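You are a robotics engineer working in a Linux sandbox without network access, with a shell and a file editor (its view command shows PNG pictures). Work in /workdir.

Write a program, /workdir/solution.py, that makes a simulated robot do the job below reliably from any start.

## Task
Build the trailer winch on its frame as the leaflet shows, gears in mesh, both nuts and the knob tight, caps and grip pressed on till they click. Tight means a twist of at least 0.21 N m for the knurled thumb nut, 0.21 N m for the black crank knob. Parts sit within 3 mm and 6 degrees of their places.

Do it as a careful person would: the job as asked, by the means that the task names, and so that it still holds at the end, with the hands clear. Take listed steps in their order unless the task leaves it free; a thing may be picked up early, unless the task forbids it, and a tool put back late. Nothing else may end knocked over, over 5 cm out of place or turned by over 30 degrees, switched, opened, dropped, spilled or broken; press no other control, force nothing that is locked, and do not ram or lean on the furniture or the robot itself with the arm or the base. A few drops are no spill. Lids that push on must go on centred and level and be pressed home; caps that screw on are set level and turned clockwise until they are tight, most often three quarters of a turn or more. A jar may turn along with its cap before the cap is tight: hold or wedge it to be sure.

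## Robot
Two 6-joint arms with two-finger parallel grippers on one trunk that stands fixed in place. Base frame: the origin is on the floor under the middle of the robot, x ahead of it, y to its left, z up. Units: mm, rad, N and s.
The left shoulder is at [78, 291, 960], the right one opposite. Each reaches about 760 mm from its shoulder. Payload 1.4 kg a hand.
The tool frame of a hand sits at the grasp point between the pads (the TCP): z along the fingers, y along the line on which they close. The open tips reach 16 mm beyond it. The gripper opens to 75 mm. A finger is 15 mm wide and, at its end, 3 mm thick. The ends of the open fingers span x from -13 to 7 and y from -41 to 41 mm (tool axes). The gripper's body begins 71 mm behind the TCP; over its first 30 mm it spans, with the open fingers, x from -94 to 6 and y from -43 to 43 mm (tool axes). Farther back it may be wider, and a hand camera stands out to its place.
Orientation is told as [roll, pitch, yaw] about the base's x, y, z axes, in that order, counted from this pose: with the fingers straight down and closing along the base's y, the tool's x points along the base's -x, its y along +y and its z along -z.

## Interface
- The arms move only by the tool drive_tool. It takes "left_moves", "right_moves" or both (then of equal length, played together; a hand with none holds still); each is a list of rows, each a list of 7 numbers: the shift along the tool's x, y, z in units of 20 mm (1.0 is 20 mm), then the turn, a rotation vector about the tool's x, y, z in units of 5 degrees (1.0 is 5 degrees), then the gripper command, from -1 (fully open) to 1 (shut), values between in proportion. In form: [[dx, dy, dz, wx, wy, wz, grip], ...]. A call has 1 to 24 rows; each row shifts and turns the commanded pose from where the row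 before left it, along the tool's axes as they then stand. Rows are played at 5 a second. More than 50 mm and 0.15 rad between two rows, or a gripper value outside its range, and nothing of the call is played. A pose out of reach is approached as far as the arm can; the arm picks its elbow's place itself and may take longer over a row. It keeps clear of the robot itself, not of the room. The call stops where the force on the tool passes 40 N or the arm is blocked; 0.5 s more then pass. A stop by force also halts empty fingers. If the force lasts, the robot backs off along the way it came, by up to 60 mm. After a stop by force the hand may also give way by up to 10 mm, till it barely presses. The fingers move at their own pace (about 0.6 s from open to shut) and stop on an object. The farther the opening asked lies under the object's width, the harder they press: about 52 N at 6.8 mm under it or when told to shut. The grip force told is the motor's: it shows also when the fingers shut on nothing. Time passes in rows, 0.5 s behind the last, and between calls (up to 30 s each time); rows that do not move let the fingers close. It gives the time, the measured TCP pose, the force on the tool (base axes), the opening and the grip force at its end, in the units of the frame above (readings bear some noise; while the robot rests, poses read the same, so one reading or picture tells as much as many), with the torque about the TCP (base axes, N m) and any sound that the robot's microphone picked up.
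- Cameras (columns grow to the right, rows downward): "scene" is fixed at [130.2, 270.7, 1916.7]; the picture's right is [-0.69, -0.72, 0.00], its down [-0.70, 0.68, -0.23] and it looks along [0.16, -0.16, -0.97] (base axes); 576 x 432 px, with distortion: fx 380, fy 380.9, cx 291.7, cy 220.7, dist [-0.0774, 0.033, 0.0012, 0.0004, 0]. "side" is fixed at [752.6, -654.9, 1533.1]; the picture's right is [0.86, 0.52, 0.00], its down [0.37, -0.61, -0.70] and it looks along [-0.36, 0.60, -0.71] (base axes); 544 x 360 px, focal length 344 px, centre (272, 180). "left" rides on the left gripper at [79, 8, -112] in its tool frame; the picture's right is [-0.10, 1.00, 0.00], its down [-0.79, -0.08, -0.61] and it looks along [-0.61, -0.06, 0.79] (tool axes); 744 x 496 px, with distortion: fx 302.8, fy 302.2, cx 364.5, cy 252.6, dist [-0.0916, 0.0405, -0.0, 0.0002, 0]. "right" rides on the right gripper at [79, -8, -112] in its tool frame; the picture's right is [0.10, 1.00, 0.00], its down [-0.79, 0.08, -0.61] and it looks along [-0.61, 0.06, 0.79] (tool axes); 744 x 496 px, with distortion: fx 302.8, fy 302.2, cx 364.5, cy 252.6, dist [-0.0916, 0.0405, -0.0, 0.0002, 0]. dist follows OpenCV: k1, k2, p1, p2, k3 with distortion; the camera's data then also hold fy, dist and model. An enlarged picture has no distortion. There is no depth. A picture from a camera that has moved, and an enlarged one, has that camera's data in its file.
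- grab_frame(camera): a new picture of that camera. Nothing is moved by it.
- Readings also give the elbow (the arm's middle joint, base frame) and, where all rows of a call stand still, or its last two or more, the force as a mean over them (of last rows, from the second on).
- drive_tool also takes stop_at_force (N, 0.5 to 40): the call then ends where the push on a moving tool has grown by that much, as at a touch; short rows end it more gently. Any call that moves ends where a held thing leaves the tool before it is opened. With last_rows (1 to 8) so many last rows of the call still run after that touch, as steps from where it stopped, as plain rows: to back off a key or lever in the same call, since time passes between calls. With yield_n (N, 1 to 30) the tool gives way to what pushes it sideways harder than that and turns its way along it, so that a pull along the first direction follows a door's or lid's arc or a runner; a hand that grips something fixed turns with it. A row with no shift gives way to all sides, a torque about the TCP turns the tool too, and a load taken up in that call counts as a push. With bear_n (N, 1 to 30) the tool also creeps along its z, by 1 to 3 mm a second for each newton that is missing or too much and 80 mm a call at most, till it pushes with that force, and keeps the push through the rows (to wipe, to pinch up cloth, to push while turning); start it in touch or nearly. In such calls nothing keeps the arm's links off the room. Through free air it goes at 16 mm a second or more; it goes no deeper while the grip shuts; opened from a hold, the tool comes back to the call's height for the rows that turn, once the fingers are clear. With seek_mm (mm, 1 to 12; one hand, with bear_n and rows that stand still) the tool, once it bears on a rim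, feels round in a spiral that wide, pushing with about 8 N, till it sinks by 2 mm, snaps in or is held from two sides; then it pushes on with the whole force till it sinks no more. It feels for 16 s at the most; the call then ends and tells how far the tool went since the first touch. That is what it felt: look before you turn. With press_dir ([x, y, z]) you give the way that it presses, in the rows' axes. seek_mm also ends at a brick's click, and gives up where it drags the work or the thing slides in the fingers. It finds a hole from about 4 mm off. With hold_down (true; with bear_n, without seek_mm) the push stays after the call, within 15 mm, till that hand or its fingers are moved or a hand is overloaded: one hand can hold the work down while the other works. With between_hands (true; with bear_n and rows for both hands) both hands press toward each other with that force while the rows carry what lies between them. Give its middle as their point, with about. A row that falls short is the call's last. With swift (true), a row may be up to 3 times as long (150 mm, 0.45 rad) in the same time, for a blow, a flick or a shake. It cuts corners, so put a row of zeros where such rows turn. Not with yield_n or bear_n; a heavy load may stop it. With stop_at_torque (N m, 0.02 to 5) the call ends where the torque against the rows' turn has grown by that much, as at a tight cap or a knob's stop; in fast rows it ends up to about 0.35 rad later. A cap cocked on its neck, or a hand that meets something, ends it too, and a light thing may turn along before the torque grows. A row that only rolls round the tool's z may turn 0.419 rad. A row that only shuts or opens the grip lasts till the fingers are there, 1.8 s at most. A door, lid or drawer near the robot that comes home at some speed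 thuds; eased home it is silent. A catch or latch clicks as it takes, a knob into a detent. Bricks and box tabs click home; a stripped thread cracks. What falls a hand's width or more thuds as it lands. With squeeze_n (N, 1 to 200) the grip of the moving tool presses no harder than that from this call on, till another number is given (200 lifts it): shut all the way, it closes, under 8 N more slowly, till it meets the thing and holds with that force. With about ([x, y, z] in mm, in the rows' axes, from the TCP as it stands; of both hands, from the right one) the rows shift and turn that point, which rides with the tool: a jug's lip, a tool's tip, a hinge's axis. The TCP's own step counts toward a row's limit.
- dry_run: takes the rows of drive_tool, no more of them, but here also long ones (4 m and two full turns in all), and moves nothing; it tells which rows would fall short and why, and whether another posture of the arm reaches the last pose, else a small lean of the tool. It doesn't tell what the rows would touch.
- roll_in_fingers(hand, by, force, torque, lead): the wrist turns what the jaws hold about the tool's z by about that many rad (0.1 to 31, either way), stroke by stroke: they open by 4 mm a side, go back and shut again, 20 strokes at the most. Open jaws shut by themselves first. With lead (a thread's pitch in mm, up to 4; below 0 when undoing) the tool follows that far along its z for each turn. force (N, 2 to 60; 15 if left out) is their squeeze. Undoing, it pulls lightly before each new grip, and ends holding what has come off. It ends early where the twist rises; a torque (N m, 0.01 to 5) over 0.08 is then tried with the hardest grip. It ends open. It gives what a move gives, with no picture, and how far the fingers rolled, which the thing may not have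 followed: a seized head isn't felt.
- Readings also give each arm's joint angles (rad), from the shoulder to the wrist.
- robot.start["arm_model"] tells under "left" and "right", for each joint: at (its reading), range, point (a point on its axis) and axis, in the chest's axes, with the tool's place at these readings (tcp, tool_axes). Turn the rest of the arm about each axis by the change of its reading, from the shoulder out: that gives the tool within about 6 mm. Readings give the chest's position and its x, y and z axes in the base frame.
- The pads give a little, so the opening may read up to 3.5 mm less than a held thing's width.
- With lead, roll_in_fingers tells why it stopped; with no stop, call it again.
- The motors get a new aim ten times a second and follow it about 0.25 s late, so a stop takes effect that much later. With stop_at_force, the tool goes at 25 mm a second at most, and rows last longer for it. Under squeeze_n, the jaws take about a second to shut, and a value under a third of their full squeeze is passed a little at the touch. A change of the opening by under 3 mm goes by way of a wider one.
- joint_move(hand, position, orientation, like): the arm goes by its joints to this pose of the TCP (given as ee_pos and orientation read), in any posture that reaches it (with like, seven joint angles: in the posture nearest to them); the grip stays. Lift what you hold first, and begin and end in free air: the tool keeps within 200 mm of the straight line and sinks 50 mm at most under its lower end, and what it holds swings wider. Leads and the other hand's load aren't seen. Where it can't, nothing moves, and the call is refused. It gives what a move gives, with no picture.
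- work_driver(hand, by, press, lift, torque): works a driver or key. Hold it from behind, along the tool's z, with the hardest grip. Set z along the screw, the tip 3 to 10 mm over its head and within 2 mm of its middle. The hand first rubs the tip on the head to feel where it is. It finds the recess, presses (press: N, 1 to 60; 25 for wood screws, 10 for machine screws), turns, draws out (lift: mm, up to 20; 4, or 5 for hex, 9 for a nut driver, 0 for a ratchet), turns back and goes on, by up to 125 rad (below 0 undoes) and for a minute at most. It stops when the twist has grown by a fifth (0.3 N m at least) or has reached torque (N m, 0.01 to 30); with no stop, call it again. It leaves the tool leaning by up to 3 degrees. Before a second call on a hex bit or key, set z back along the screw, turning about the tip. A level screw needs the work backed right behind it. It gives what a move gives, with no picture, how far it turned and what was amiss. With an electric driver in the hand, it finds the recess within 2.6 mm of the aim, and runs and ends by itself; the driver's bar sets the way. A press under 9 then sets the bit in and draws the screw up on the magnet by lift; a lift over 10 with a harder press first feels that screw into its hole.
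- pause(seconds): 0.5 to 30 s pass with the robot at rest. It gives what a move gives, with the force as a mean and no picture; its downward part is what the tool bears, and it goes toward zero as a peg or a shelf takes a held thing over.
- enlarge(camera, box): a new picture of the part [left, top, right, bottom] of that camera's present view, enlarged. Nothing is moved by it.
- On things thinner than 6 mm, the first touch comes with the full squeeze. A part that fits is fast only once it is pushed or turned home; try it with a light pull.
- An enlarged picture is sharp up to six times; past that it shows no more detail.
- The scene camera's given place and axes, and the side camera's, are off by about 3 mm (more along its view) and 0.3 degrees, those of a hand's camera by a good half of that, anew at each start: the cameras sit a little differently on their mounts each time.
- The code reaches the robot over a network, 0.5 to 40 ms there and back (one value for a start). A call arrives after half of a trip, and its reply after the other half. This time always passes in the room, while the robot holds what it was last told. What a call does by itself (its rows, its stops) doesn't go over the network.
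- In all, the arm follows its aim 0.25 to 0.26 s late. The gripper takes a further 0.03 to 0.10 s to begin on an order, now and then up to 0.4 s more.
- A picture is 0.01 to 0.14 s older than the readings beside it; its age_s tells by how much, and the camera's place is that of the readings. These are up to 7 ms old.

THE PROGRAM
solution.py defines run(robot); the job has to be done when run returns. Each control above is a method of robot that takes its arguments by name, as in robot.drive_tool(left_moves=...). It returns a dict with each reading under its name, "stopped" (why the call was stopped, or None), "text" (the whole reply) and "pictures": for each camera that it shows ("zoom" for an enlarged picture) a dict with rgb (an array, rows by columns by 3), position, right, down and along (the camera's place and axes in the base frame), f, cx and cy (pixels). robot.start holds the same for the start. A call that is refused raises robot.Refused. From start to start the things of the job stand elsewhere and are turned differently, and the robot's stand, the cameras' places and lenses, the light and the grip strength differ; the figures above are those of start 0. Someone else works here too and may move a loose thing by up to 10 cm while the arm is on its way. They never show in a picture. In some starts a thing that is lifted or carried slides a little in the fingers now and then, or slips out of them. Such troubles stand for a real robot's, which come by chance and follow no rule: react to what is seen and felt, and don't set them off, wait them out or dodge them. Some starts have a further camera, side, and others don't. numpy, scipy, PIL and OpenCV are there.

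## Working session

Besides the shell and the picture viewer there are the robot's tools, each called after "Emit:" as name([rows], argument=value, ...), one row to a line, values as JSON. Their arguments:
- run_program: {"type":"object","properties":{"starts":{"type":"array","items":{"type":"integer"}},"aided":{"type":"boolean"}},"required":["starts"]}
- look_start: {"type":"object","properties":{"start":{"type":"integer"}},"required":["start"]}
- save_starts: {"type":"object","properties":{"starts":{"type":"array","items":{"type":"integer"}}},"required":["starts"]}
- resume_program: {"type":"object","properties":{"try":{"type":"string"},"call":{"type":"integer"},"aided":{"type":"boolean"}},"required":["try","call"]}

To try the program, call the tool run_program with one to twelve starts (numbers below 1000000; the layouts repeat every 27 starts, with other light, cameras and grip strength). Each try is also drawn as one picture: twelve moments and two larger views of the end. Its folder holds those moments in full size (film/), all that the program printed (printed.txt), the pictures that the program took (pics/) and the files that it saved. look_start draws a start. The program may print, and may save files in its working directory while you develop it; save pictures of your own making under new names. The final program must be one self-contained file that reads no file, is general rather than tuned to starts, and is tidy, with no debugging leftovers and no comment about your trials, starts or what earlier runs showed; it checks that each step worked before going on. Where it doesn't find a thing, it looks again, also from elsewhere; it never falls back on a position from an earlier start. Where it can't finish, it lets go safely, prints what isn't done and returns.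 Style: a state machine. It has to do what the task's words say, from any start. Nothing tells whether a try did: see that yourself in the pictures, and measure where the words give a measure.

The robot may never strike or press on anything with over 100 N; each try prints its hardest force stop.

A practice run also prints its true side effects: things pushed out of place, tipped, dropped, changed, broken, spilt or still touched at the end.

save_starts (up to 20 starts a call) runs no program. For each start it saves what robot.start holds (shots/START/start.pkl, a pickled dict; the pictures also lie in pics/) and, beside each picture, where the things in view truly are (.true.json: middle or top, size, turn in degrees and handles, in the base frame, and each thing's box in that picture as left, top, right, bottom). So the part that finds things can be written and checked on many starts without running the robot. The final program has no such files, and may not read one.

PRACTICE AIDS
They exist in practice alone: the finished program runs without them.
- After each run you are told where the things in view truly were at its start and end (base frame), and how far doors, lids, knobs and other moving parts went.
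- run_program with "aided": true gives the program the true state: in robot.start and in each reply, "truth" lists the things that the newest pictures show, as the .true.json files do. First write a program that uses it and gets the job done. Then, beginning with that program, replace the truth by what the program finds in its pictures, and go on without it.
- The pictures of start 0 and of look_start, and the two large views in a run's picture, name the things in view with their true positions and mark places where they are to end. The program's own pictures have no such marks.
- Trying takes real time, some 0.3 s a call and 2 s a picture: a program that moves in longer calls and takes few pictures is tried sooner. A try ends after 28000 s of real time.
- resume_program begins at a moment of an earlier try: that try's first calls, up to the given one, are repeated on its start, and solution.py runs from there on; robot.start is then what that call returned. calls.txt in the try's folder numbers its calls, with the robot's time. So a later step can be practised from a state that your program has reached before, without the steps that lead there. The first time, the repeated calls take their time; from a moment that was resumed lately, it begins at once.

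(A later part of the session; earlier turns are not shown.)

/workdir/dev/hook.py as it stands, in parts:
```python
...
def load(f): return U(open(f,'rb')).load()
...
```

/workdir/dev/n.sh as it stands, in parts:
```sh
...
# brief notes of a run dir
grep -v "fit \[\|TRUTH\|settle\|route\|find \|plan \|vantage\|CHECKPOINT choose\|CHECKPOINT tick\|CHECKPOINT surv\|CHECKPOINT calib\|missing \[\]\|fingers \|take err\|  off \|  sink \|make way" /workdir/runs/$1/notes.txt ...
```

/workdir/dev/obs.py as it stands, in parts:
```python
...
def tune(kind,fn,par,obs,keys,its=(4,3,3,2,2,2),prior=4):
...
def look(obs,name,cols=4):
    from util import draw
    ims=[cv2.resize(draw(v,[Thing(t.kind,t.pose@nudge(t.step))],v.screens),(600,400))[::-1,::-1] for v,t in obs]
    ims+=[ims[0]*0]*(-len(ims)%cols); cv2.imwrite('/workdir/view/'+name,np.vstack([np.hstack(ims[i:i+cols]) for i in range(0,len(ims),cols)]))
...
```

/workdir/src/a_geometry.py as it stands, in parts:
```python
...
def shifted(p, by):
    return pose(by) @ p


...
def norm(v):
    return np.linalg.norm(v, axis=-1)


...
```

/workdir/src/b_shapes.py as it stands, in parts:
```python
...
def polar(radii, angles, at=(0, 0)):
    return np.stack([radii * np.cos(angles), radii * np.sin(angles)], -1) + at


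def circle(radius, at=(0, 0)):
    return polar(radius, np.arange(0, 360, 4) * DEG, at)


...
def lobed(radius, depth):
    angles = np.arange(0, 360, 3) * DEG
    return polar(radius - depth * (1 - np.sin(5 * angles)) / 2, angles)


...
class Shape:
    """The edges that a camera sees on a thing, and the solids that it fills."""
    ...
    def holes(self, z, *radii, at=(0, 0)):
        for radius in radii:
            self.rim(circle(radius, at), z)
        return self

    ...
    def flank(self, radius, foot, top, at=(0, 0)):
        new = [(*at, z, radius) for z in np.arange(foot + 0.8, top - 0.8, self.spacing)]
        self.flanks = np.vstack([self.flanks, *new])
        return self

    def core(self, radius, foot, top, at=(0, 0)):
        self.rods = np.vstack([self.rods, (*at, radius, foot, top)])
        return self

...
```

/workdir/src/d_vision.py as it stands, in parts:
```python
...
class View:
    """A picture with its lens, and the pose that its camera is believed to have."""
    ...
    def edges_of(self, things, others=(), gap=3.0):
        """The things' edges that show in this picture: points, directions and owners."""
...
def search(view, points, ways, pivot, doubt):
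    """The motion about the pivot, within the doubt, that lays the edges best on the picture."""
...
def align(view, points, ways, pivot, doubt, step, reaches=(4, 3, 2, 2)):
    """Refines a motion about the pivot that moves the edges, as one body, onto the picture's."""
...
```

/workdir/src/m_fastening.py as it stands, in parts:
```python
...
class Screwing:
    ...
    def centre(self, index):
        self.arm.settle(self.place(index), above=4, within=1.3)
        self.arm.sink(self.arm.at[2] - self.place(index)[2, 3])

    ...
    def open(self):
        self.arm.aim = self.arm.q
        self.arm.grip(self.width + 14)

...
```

```bash
cd /workdir/dev; cat > t9.py <<'E'
from obs import *
O=pickle.load(open('/tmp/obs2.pkl','rb'))
def knob(hub,rb,zb,rt,zt,dep,rl,ins,hole,zi):
    s=Shape().rim(circle(hub),0.3,-1).flank(hub,0,5).core(hub,0,5).rim(lobed(rb,dep),zb,-1).rim(lobed(rt,dep),zt)
    for lobe in polar(rl,np.arange(18,360,72)*DEG): s.flank(6,5,15,lobe).core(5.9,5.3,14.5,lobe)
    return s.core(13,5,15.8).holes(zi,ins,hole)
p=dict(hub=8.5,rb=17,zb=5,rt=16.3,zt=15.8,dep=3,rl=11,ins=8.45,hole=4.75,zi=16)
tune('knob',knob,p,O['knob'],[k for k in p if k!='zi'],its=(5,5,4,4,3,3,2,2,2,2)); look(O['knob'][:12],'k3.png')
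def bush(r0,z0,r1,z1,hole): return Shape().rod(r0,0,z0).rod(r1,z0,z1).holes(z1,hole)
p=dict(r0=8.8,z0=3.85,r1=13.5,z1=12.6,hole=7); tune('bush',bush,p,O['bush'],list(p))
def nut(rb,zb,rf,rt,zt,hole): return Shape().core(9.5,0,5).rim(circle(rb),zb,-1).flank(rf,5,13).core(14,5,12.6).holes(zt,rt).core(13.2,5,14).holes(14,hole)
p=dict(rb=14.2,zb=5.2,rf=14.3,rt=14.2,zt=12.8,hole=4.95); tune('nut',nut,p,O['nut'],list(p))
def washer(r,hole): return Shape().rod(r,0,2.5).holes(2.5,hole)
p=dict(r=16,hole=7.15); tune('washer',washer,p,O['washer'],list(p))
def cap(r,top,end): return Shape().pin(r,0,top,end,1.5)
p=dict(r=11,top=13.4,end=10.4); tune('blue cap',cap,p,O['blue cap'],list(p))
def grip(r,top,end): return Shape().pin(r,0,top,end,3)
p=dict(r=12.5,top=62,end=10.6); tune('grip',grip,p,O['grip'],list(p))
look(O['nut'][:4]+O['bush'][:3]+O['blue cap']+O['grip'][:2],'k4.png')
E
time python3 t9.py
```

```text
knob {'hub': 9.07, 'rb': 17.04, 'zb': 4.48, 'rt': 16.96, 'zt': 15.79, 'dep': 3.05, 'rl': 11.81, 'ins': 8.39, 'hole': 5.06, 'zi': 16} 
 sup [0.43 0.47 0.42 0.47 0.54 0.28 0.32 0.37 0.38 0.42 0.54 0.5  0.45 0.48 0.44 0.47 0.54] 
 dz [ 0.07  0.21 -0.04 -0.33 -0.74  0.16  0.25 -0.97  0.34  0.41 -0.6   0.11 -0.18 -0.02 -0.08 -0.48 -0.19]
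bush {'r0': 8.8, 'z0': -6.53, 'r1': 14.81, 'z1': 3.22, 'hole': 7.71} 
 sup [ 0.01  0.01 -0.    0.01  0.01  0.    0.03  0.02  0.01] 
 dz [ 0.02  0.02 -0.11 -0.01 -0.01  0.05 -0.02 -0.02 -0.1 ]
nut {'rb': 14.24, 'zb': 4.97, 'rf': 14.37, 'rt': 14.25, 'zt': 12.62, 'hole': 4.98} 
 sup [0.23 0.22 0.24 0.21 0.29 0.18 0.23 0.24 0.22 0.21 0.33] 
 dz [ 0.   -0.04 -0.02 -0.08  0.92 -0.    0.1  -1.73  0.11  0.08 -0.13]
washer {'r': 16.03, 'hole': 7.11} 
 sup [0.49 0.4  0.47 0.54 0.43 0.45 0.53 0.48 0.47 0.57 0.49 0.45 0.51 0.47 0.38 0.54 0.5  0.42] 
 dz [-0.23 -0.07  1.17  0.09  0.28  0.44 -0.18 -0.13 -0.   -0.05  0.03  0.18 -0.16 -0.24 -0.68  0.22  0.29  0.14]
blue cap {'r': 11.51, 'top': 13.19, 'end': 10.91} 
 sup [0.56 0.53 0.49] 
 dz [ 0.26  0.29 -0.48]
grip {'r': 12.99, 'top': 63.69, 'end': 11.15} 
 sup [0.26 0.34 0.34 0.26 0.52] 
 dz [ 0.05 -0.   -0.   -0.05 -2.28]
real	0m10.341s
user	0m8.764s
sys	0m1.661s
```

View /workdir/view/k3.png

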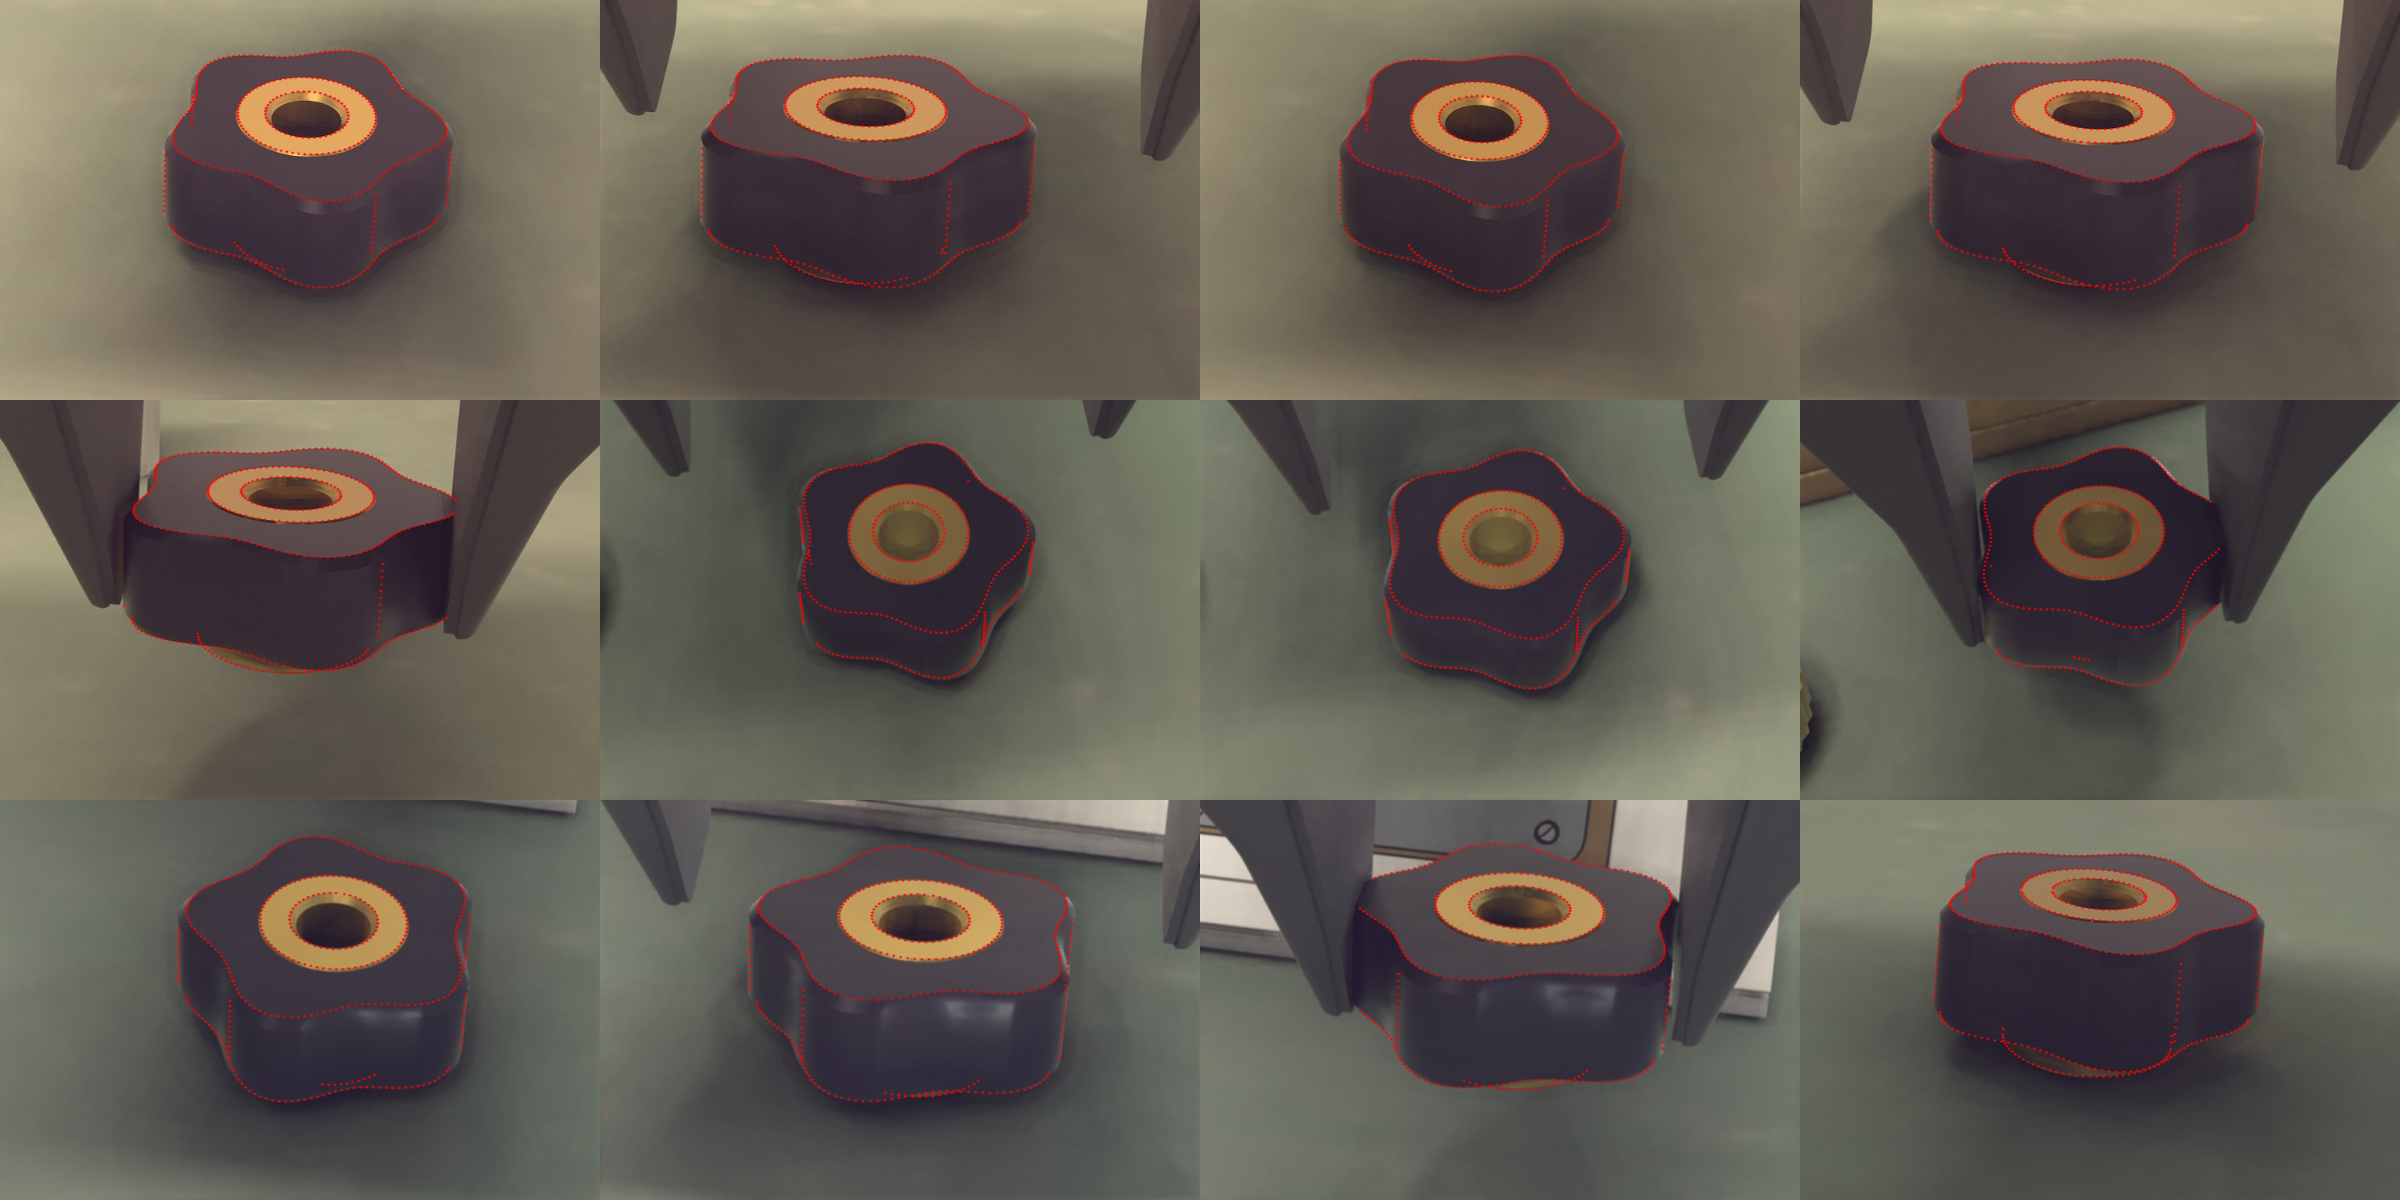

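```bash
cd /workdir/dev; cat > t9.py <<'E'
from obs import *
O=pickle.load(open('/tmp/obs2.pkl','rb'))
def bush(r0,z0,r1,z1,hole,rt): return Shape().rod(r0,0,z0).pin(r1,z0,z1,rt,0.5).holes(z1,hole)
p=dict(r0=8.8,z0=3.85,r1=13.5,z1=12.6,hole=7,rt=13.4); tune('bush',bush,p,O['bush'],['z0','r1','hole','rt'])
def nut(rb,zb,rf,rt,zt,hole,r2,hub,h2,z2): return Shape().rim(circle(hub),0.2,-1).flank(hub,0,5).core(9.5,0,5).rim(circle(rb),zb,-1).flank(rf,5,13).core(14,5,12.6).holes(zt,rt).core(13.2,5,14).holes(14,hole,r2)
p=dict(rb=14.24,zb=5,rf=14.37,rt=14.25,zt=12.6,hole=4.98,r2=13,hub=9,h2=4,z2=13); tune('nut',nut,p,O['nut'],['rb','zb','rf','rt','zt','hole','r2','hub'])
def cap(r,top,end): return Shape().pin(r,0,top,end,1.5)
p=dict(r=11,top=13.4,end=10.4); tune('blue cap',cap,p,O['blue cap'],list(p))
def grip(r,top,end): return Shape().pin(r,0,top,end,3)
p=dict(r=12.5,top=62,end=10.6); tune('grip',grip,p,O['grip'],list(p),its=(4,4,3,3,3,2,2,2))
look(O['nut'][:5]+O['bush'][1:3]+O['blue cap'][1:]+O['grip'][2:],'k4.png')
E
time python3 t9.py
```

```text
bush {'r0': 8.8, 'z0': 3.62, 'r1': 14.02, 'z1': 12.6, 'hole': 7.29, 'rt': 14.0} 
 sup [0.51 0.53 0.49 0.61 0.62 0.56 0.6  0.58 0.51] 
 dz [ 0.4  -0.02 -2.13 -0.15 -0.08 -2.62  0.05  0.2  -2.09]
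nut {'rb': 14.3, 'zb': 4.94, 'rf': 14.42, 'rt': 14.29, 'zt': 12.63, 'hole': 4.98, 'r2': 13.23, 'hub': 9.0, 'h2': 4, 'z2': 13} 
 sup [0.2  0.18 0.18 0.17 0.27 0.16 0.2  0.25 0.18 0.21 0.27] 
 dz [-0.05 -0.04  0.   -0.02  1.44 -0.02  0.14 -2.03  0.17  0.18  0.01]
blue cap {'r': 11.51, 'top': 13.19, 'end': 10.91} 
 sup [0.56 0.53 0.49] 
 dz [ 0.26  0.29 -0.48]
grip {'r': 13.01, 'top': 63.76, 'end': 11.15} 
 sup [0.27 0.34 0.34 0.26 0.52] 
 dz [ 0.03  0.   -0.   -0.04 -2.52]
real	0m4.996s
user	0m3.641s
sys	0m1.467s
```

View /workdir/view/k4.png

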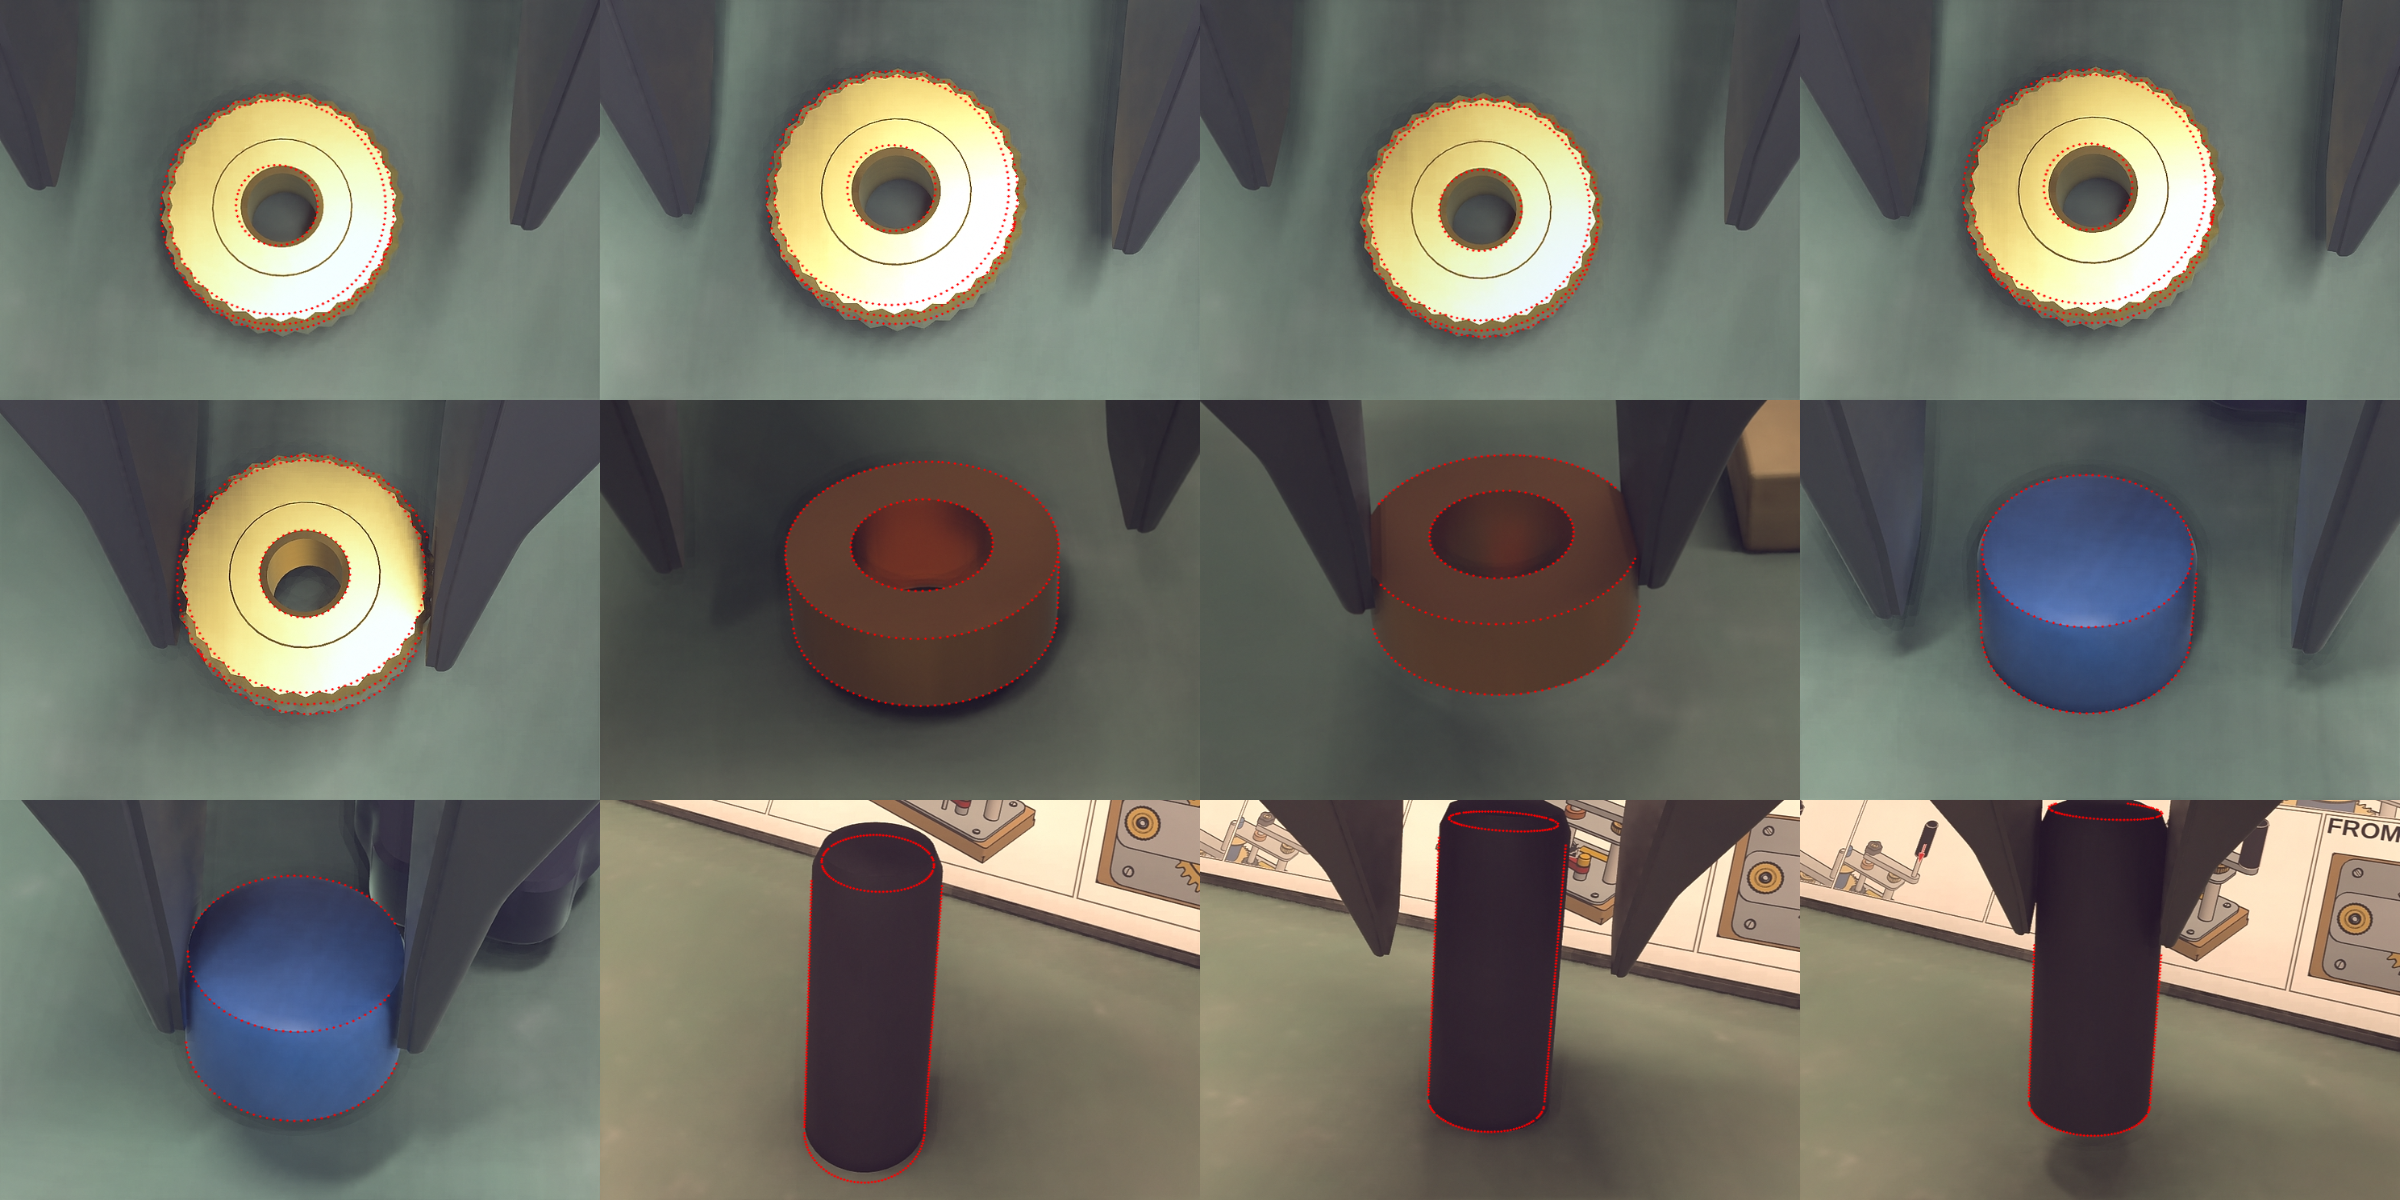

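```bash
cd /workdir/dev; cat > t9.py <<'E'
from obs import *
import copy
O=pickle.load(open('/tmp/obs2.pkl','rb'))
def shrunk(v,t,ppm):
    k=min(1,ppm*norm(t.at-v.camera[:3,3])/v.focal[0]); size=np.rint(v.size*k).astype(int); k=size/v.size
    w=View(dict(rgb=cv2.resize(v.rgb,size,interpolation=cv2.INTER_AREA),f=v.focal[0]*k[0],fy=v.focal[1]*k[1],cx=(v.centre[0]+.5)*k[0],cy=(v.centre[1]+.5)*k[1],dist=v.dist,position=v.camera[:3,3],right=v.camera[:3,0],down=v.camera[:3,1],along=v.camera[:3,2])); w.screens=v.screens; return w
def fit(v,t):
    P,W,_=v.edges_of([t],v.screens); return align(v,P,W,t.pose,t.doubt,search(v,P,W,t.pose,t.doubt))
def grip(r,top,end,foot=None): return Shape().pin(r,0,top,end,3)
G=[(shrunk(v,t,3),t) for v,t in O['grip']]
for r in (12.5,13,13.5,14):
    row=[]
    for top in (60,62,64,66,68):
        SHAPES['grip']=grip(r,top,r-2); row.append(np.mean([fit(v,t).support for v,t in G]))
    print(r,np.array(row))
SHAPES['nut']=Shape().core(9.5,0,5).rim(circle(14.3),5,-1).flank(14.6,5,13).core(14,5,12.6).core(13.2,5,14).holes(14,5,13.8)
for kind in ('nut','washer','knob','bush'):
  for ppm in (99,6,4,3,2):
    F=[fit(shrunk(v,t,ppm),t) for v,t in O[kind][:11]]
    N=[]
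    for v,t in O[kind][:11]:
        u=copy.copy(t); u.local=shifted(t.local,(16,14,0)); w=shrunk(v,t,ppm)
        N.append(fit(w,u).support if len(w.edges_of([u],w.screens)[0])>12 else 0)
    print(kind,ppm,np.array([f.support*100 for f in F]).astype(int),'null',(np.array(N)*100).astype(int))
E
time python3 t9.py
```

```text
12.5 [0.32 0.37 0.37 0.41 0.48]
13 [0.43 0.44 0.49 0.52 0.52]
13.5 [0.44 0.46 0.48 0.55 0.55]
14 [0.42 0.39 0.45 0.45 0.44]
nut 99 [31 30 31 29 30 28 25 27 27 32 36] null [ 4  5  3  5  2  3  3  8  5  6 36]
nut 6 [39 38 38 37 40 36 34 38 37 44 47] null [ 5  6  4  6  2  4  4 10  7  6 46]
nut 4 [49 49 48 48 50 45 43 48 42 51 53] null [ 7  7  7  7  4  4  6 12 10 11 52]
nut 3 [56 55 56 54 54 52 48 52 44 54 55] null [ 4  9  8  8  4  5  6  9 10 10 51]
nut 2 [58 59 58 58 56 59 56 59 47 56 54] null [10  8 12  9  3  6  8 10 10 16 41]
washer 99 [54 47 46 55 45 43 55 48 45 57 48] null [0 3 5 1 2 5 3 2 4 1 1]
washer 6 [58 53 50 59 52 48 59 54 49 60 55] null [4 6 8 1 3 8 4 4 6 1 1]
washer 4 [61 56 50 62 55 47 61 57 47 63 58] null [ 6  6  9  6  5 11  4  6  8  3  3]
washer 3 [63 57 49 63 56 45 64 58 47 65 59] null [ 8  8 11  7  7 11  6  6 10  4  7]
washer 2 [61 56 47 61 56 45 62 57 47 63 58] null [10 10 17  9 13 18  9  9 14  9  8]
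knob 99 [26 29 24 27 36 24 26 24 22 21 34] null [ 1  3  3  3 10  3  2  7  4  6 13]
knob 6 [31 36 30 38 45 26 29 29 27 29 41] null [ 2  4  4  6 12  3  2  7  5  8 15]
knob 4 [36 41 34 43 52 29 32 35 30 36 46] null [ 4  7  4  8 15  2  1  6  6 11 19]
knob 3 [37 43 35 46 54 31 34 36 33 39 48] null [ 5 10  4 10 16  2  2  6  6  8 19]
knob 2 [40 46 38 47 53 34 38 38 37 38 50] null [ 4 11  3 13 19  2  1  4  8  7 24]
bush 99 [51 52 47 59 60 54 58 56 49] null [ 6  2 17  2  4 10  1  4  7]
bush 6 [52 54 48 61 62 54 59 58 51] null [ 8  3 20  2  4 18  1  6 11]
bush 4 [49 53 48 61 62 54 57 57 50] null [10  4 22  5  6 15  6  6 14]
bush 3 [35 51 47 57 61 54 41 45 49] null [13  3 23  6  5 21  6  7 14]
bush 2 [41 47 45 53 57 52 46 46 45] null [18 11 25  5  7 17  6  7 14]
real	0m48.252s
user	0m44.427s
sys	0m3.621s
```

```bash
cd /workdir/dev; grep -h "width .* of 25 \|width .* of 22 \|width .* of 27 \|width .* of 28.4\|width .* of 19 " ../runs/01[5-9]*/notes.txt ../runs/02*/notes.txt | awk '{print $4,$6}' | sort -k2 | tr '\n' ';'; cat > t9.py <<'E'
from obs import *
import copy
O=pickle.load(open('/tmp/obs2.pkl','rb'))
def shrunk(v,t,ppm):
    k=min(1,ppm*norm(t.at-v.camera[:3,3])/v.focal[0]); size=np.rint(v.size*k).astype(int); k=size/v.size
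    w=View(dict(rgb=cv2.resize(v.rgb,size,interpolation=cv2.INTER_AREA),f=v.focal[0]*k[0],fy=v.focal[1]*k[1],cx=(v.centre[0]+.5)*k[0],cy=(v.centre[1]+.5)*k[1],dist=v.dist,position=v.camera[:3,3],right=v.camera[:3,0],down=v.camera[:3,1],along=v.camera[:3,2])); w.screens=v.screens; return w
def fit(v,t):
    P,W,_=v.edges_of([t],v.screens); return align(v,P,W,t.pose,t.doubt,search(v,P,W,t.pose,t.doubt))
def prep(kind,shape):
    SHAPES[kind]=shape; G=[(shrunk(v,t,4.5),t) for v,t in O[kind]]
    for v,t in G: t.step=fit(v,t).step
    return G
def grip(r,top,end,foot): return Shape().rim(circle(foot),0,-1).rim(circle(end),top).flank(r,0,63).core(12.9,0,63).core(11,60,66)
p=dict(r=13.3,top=67,end=11.3,foot=13.3); G=prep('grip',grip(**p)); tune('grip',grip,p,G,list(p),its=(4,4,3,3,3,2,2,2))
def nut(rb,zb,rf,hole,r2): return Shape().rod(9,0,5).rim(circle(rb),zb,-1).flank(rf,5,13).core(14.2,5,12.6).core(13.2,5,14).holes(14,hole,r2)
p=dict(rb=14.3,zb=5,rf=14.6,hole=5,r2=13.8); N=prep('nut',nut(**p)); tune('nut',nut,p,N,list(p))
look(G+N[4:],'k5.png')
E
time python3 t9.py
```

```text
17.6 19;17.7 19;17.7 19;17.8 19;17.8 19;17.9 19;18.0 19;18.1 19;18.1 19;18.2 19;18.2 19;22.0 22;25.9 25;26.4 27;26.8 27;26.8 27;28.9 28.4;29.1 28.4;31.8 28.4;grip {'r': 13.35, 'top': 66.26, 'end': 11.21, 'foot': 13.42} 
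 sup [0.49 0.47 0.49 0.51 0.34] 
 dz [-0.42  0.41 -0.3   0.34  0.22]
nut {'rb': 14.34, 'zb': 5.07, 'rf': 14.8, 'hole': 5.03, 'r2': 13.61} 
 sup [0.49 0.49 0.48 0.48 0.49 0.47 0.45 0.4  0.41 0.48 0.45] 
 dz [ 0.01 -0.01 -0.01 -0.02 -0.43 -0.01 -0.05 -2.87  0.07  0.03 -0.51]
real	0m5.870s
user	0m3.926s
sys	0m1.986s
```

View /workdir/view/k5.png

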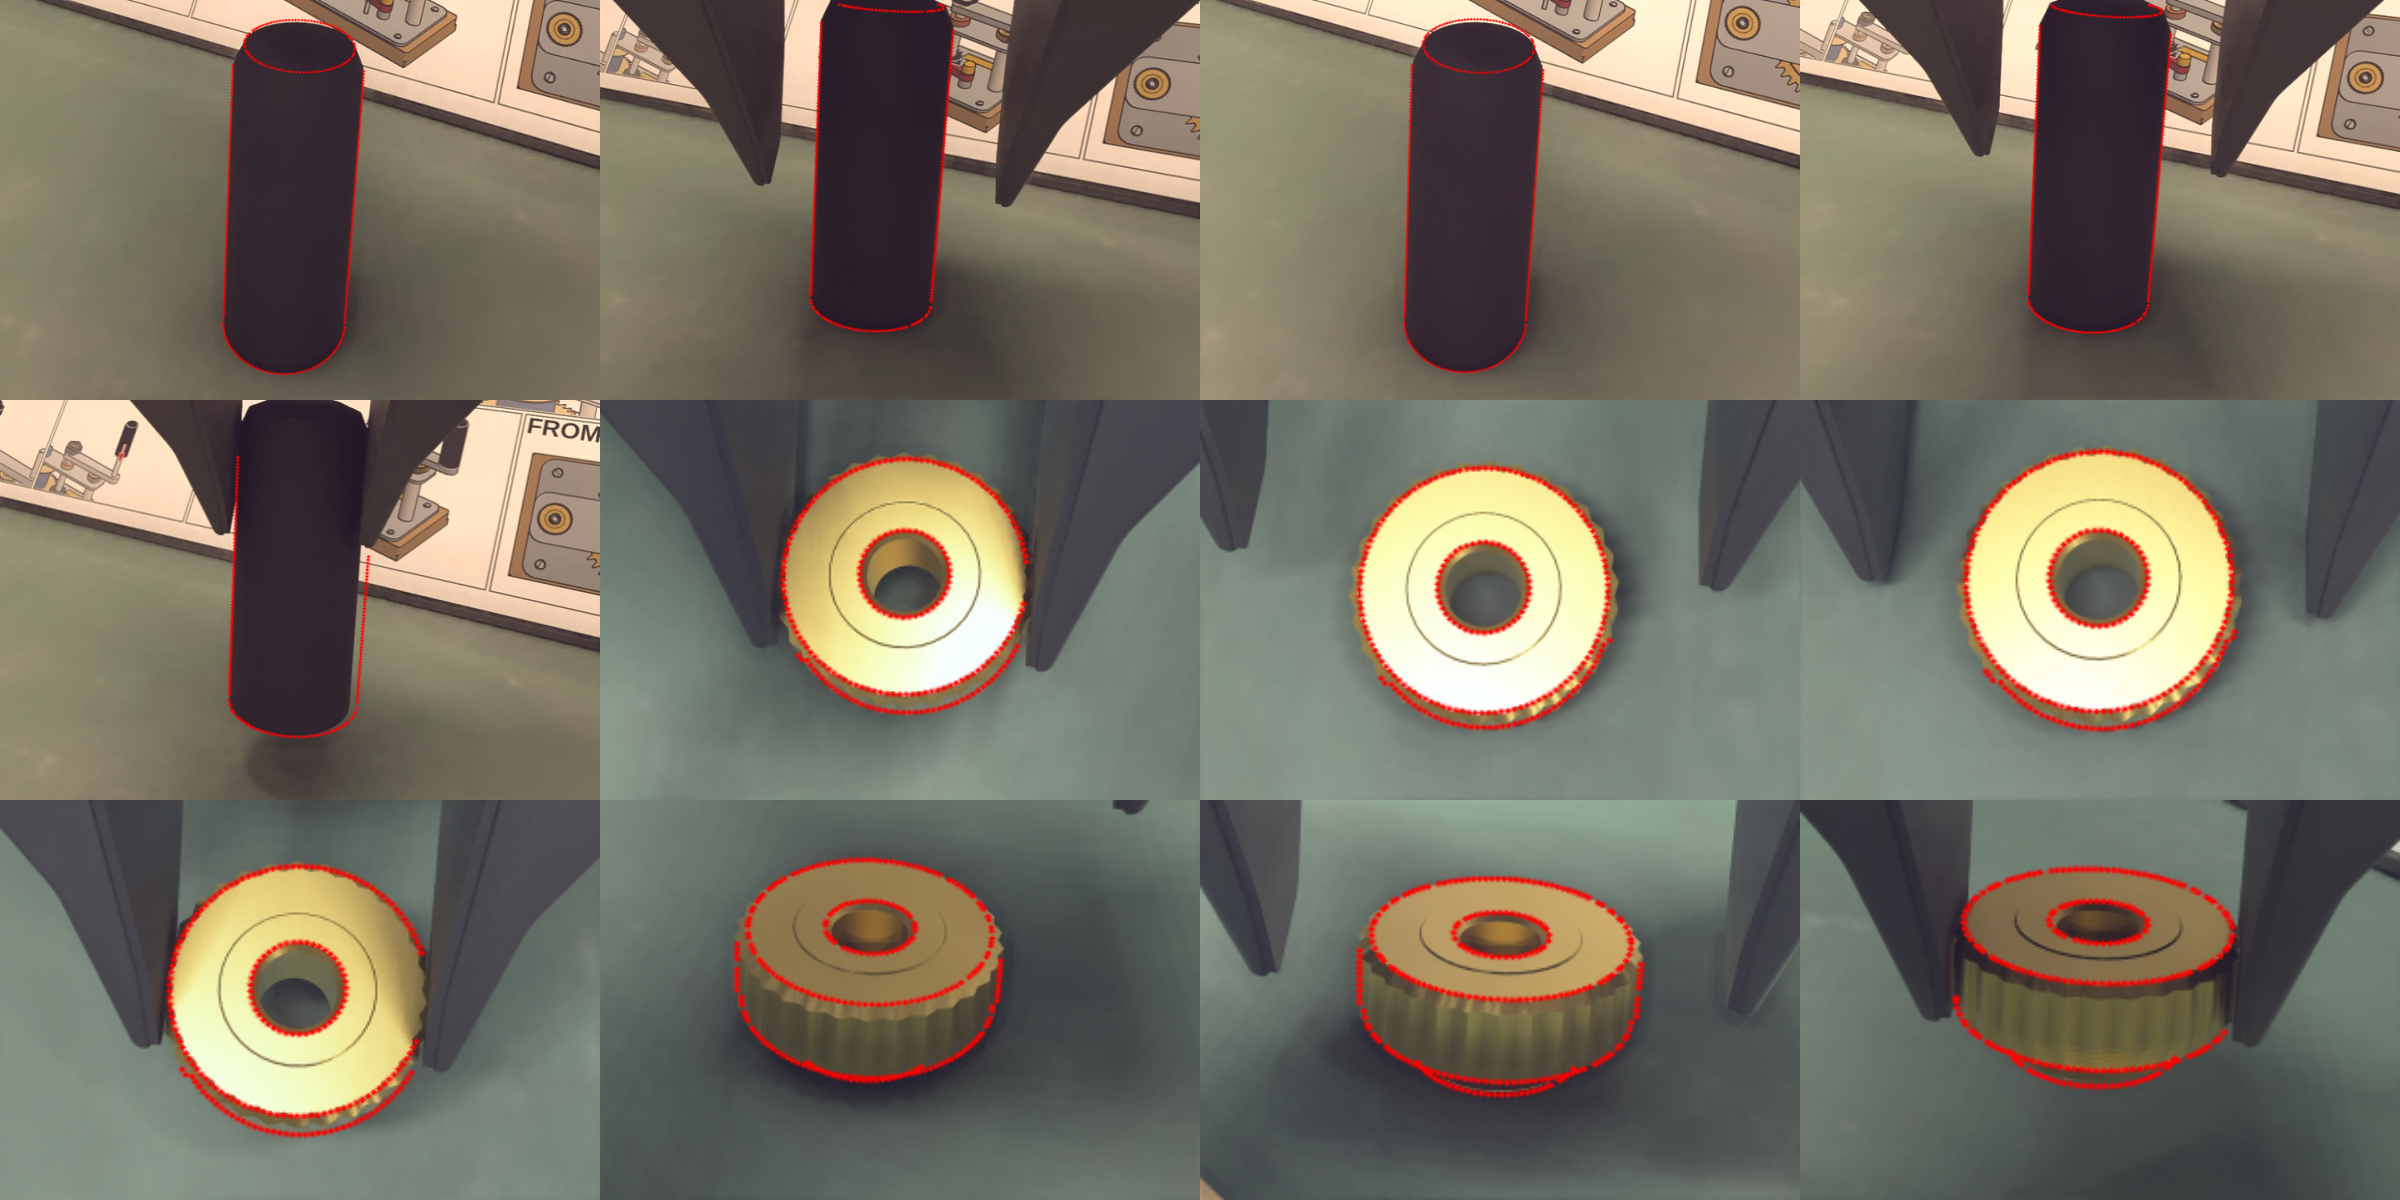

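```bash
cd /workdir; for s in 0 9 18; do grep -B1 "  CHECK " runs/022_start$s/notes.txt | grep -v "^--" | sed 's/np.True_/T/g; s/np.False_/F/g; s/  */ /g' | paste - - | sed -E 's/.*TRUTH ([a-z ]+) err (\[[^]]*\]).*(\[[0-9. ,]*\]) lean ([0-9.]*).*CHECK [a-z ]*(\[[^]]*\]) (\[[^]]*\]).*/\1 \2 \3 \5 \6/' | cut -c1-140; done; sed -n '552,584p' runs/022_start5/notes.txt | grep -v "stops so far\|route\|  sink" | sed 's/  */ /g' | cut -c1-150
```

```text
washer [ 0.04 0.98 -0.07] [764.0, 767.0] [T, T] [ 0.04 0.06 -0.4 0.13 0.07 -0.11]
drum [ 0.14 1.21 -1.75] [767.0, 818.0] [T, T] [ 0.09 0.1 -1.9 -0.07 0.14 0.18]
cheek [ 0.46 1.23 -0.19] [818.0, 830.0] [T, T] [0.48 0.07 0.15 0.03 0.21 0.08]
washer [0.13 1.19 0.31] [830.0, 833.0] [T, T] [-0.1 0.23 0.39 -0.17 0. -0.41]
shaft [0.55 0.93 0.61] [748.0, 879.0] [T, T] [-0.43 0.16 -1.61 -0.19 -0.4 -0.14]
ring [0.08 1.92 0.18] [775.0, 785.0] [T, T] [-0.3 0.14 0.41 0.13 0.13 -0.06]
pawl [-0.29 1.5 0.45] [773.0, 786.0] [T, T] [-0.5 -0.05 -0.36 -0.17 -1.68 2.78]
yellow cap [ 0.84 -0.19 -0.27] [785.0, 797.0] [T, T] [-0.82 1.29 -1.25 1.19 0.46 -4.46]
washer [ 2.64 -1.32 0.02] [764.0, 767.0] [T, T] [-0.05 0.27 -0.27 -0.01 -0.1 0.03]
drum [ 2.92 -0.93 -1.2 ] [767.0, 818.0] [T, T] [ 0.03 0.53 -1.3 -0.19 0.15 0.4 ]
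cheek [ 3.06 -1.29 0.27] [818.0, 830.0] [T, T] [ 0.26 0.37 0.66 -0.03 0.07 0.35]
washer [ 2.87 -1.13 0.56] [830.0, 833.0] [T, T] [-0.09 0.28 0.71 -0.08 0.03 0.49]
shaft [ 2.45 -1.2 0.52] [748.0, 879.0] [T, T] [-0.18 0.08 -1.6 -0.48 0.29 -0.22]
ring [ 2.6 -0.18 -0.13] [775.0, 785.0] [T, T] [-0.5 0.05 0.31 0.2 0.45 -0.43]
pawl [ 3.35 -1.57 -0.29] [773.0, 786.0] [T, T] [ 0.35 0.53 -0.89 0.23 -2.27 1.18]
yellow cap [ 2.91 -1.17 0.4 ] [785.0, 797.0] [T, T] [ 0.33 -0.01 -0.52 -0.16 -0.02 -0.11]
shaft [-1.89 2.82 0.91] [748.0, 879.0] [T, T] [-0.1 -0.01 -1.13 -0.03 -0.11 -0.12]
tube [-1.39 2.54 -0.45] [764.0, 834.0] [T, T] [ 0.16 0.07 -0.45 0.16 -0.08 0.05]
tube [-2.22 2.29 -0.57] [764.0, 834.0] [T, T] [-0.07 -0.11 -0.69 0.14 -0.02 0. ]
plate [ 50.15 -300.51 80.08] [754.0, 758.0] [F, F] [ 0. 0. 0. -0. -0. 0.14]
plate [-1.4 2.74 0.18] [834.0, 838.0] [T, T] [-0.1 0.47 0.09 -0.01 -0.05 0.05]
bush [-1.83 2.07 0.67] [834.0, 847.0] [T, T] [ 0.04 0.35 1.73 -0.2 -0.08 -0.01]
crank [-2.06 4.21 -0.5 ] [841.0, 910.0] [T, T] [ 1.17 0.89 -0.41 -0.57 7.41 -0.45]
[300 464] fit ['frame'] 49 sup 0.09 odd 0.2 [ 0.06 -0.05 -0.38 -0.08 0.15 0.1 ] 
[300 464] fit ['shaft'] 51 sup 0.07 odd 14.8 [ 0.62 1.08 -0.37 0.87 0.02 -0.17] 
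[300 464] fit ['knob'] 288 sup 0.13 odd 10.5 [-2.46 -1.48 -1.17 0.67 0.04 1.83] 
[300 464] fit ['knob'] 288 sup 0.42 odd 8.7 [-6.71 -1.61 -4.6 0.13 -0.46 0.12] wide
[300 464] fit ['knob'] 322 sup 0.40 odd 1.7 [ 0.14 0.05 -1.77 0.44 0.15 -0.21] 
[300 464] TRUTH knob err [-13.98 0.58 1.03] yaw -0.6 [471.0, 129.0, 893.0] [885.0, 901.0] lean 0.1
[300 464] TRUTH shaft err [-12.63 2.86 0.2 ] yaw 0.6 [470.0, 127.0, 813.0] [748.0, 879.0] lean 0.1
[300 464] off [-0.38 0.08 7.83 0.11 -0.09 -0.29] sd [0.74 0.5 0.47]
[300 464] settle [ -0.3 11.8 -36.9 35.9 -0.6 5.4] miss 1.6 dz 2.8 [ 0. -0. 3. 1. 2. -2.]
[301 467] settle [ 1.7 -3.2 11.2 -10.6 -3.4 2.8] miss 0.7 dz -0.9 [ 1. -3. 11. -7. -0. -0.]
[302 470] settle [ -0.3 5.4 -16.6 5.8 -1.5 -0.5] miss 1.6 dz 2.4 [ 1. 1. -1. -3. -1. -1.]
[303 473] settle [ 0.2 2.9 0.5 3.6 -0.5 -0. ] miss 1.0 dz -1.9 [ 1. 3. -0. -0. -2. -1.]
[304 476] settle [ 1.6 -9.4 22.3 -10.3 3. 1.5] miss 2.4 dz -1.3 [ 3. -3. 14. -7. 0. 0.]
[305 478] settle [ 2. -4.9 11.7 -6.7 -1.1 0. ] miss 1.3 dz -0.4 [ 4. -7. 22. -12. -0. 0.]
[305 478] lined up [ 0.32 1.14 14.57 -0.1 -0.61 0.09] [-2.5 -4.5 -2.1] 32.2
[308 481] sunk, drop 0.0 [-0.3 -0.73 10.08 0.02 -0.12 -0.09] [ 0.7 -0.1 2.6] 32.2
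[309 482] lowered [ 5.18 0.09 9.97 -0.37 -1.29 -0.05] [1.5 3. 5.6] 32.2
[310 484] wiggled [ 2.57 -2.71 10.57 -0.26 -0.98 -0.05] [-2.3 -1.9 -1.2] 32.2
[312 490] wiggled [ 4.48 -4.86 10.76 -0.41 -1.23 -0.29] [1.2 1. 0. ] 32.2
[314 495] wiggled [ 5.08 -4.41 8.09 -0.52 -1.22 -0.35] [-1.2 -2.1 -0.4] 32.2
[315 496] REPLY heard: thud
[316 498] CHECKPOINT inspect knob
[318 499] fit ['knob'] 364 sup 0.04 odd 7.2 [-0.18 -1.82 -1.17 -0.11 -0.12 0.33] 
[318 499] fit ['knob'] 364 sup 0.08 odd 3.6 [-0.1 6.45 -5.54 -2.31 -2.66 1.71] wide
[318 499] TRUTH knob err [-203.69 -71.13 119.2 ] yaw -19.7 [661.0, 201.0, 757.0] [739.0, 775.0] lean 0.1
[319 499] fit ['knob'] 331 sup 0.04 odd 2.7 [-0.26 -1.4 -0.67 -0.1 0.27 -0.5 ] 
[319 499] fit ['knob'] 331 sup 0.14 odd 9.3 [ -1.8 -12.99 4.93 0.03 -7.88 4.89] wide
[319 499] TRUTH knob err [-203.69 -71.13 119.2 ] yaw -19.7 [661.0, 201.0, 757.0] [739.0, 775.0] lean 0.1
[319 499] CHECK knob[np.False_, np.False_] [ 0. 0. 0. 0. -0. -0.35] [-2.1 -2.2 -1.5] 42.1
[319 499] MISHAP Lost('the knob is not in its place')
```

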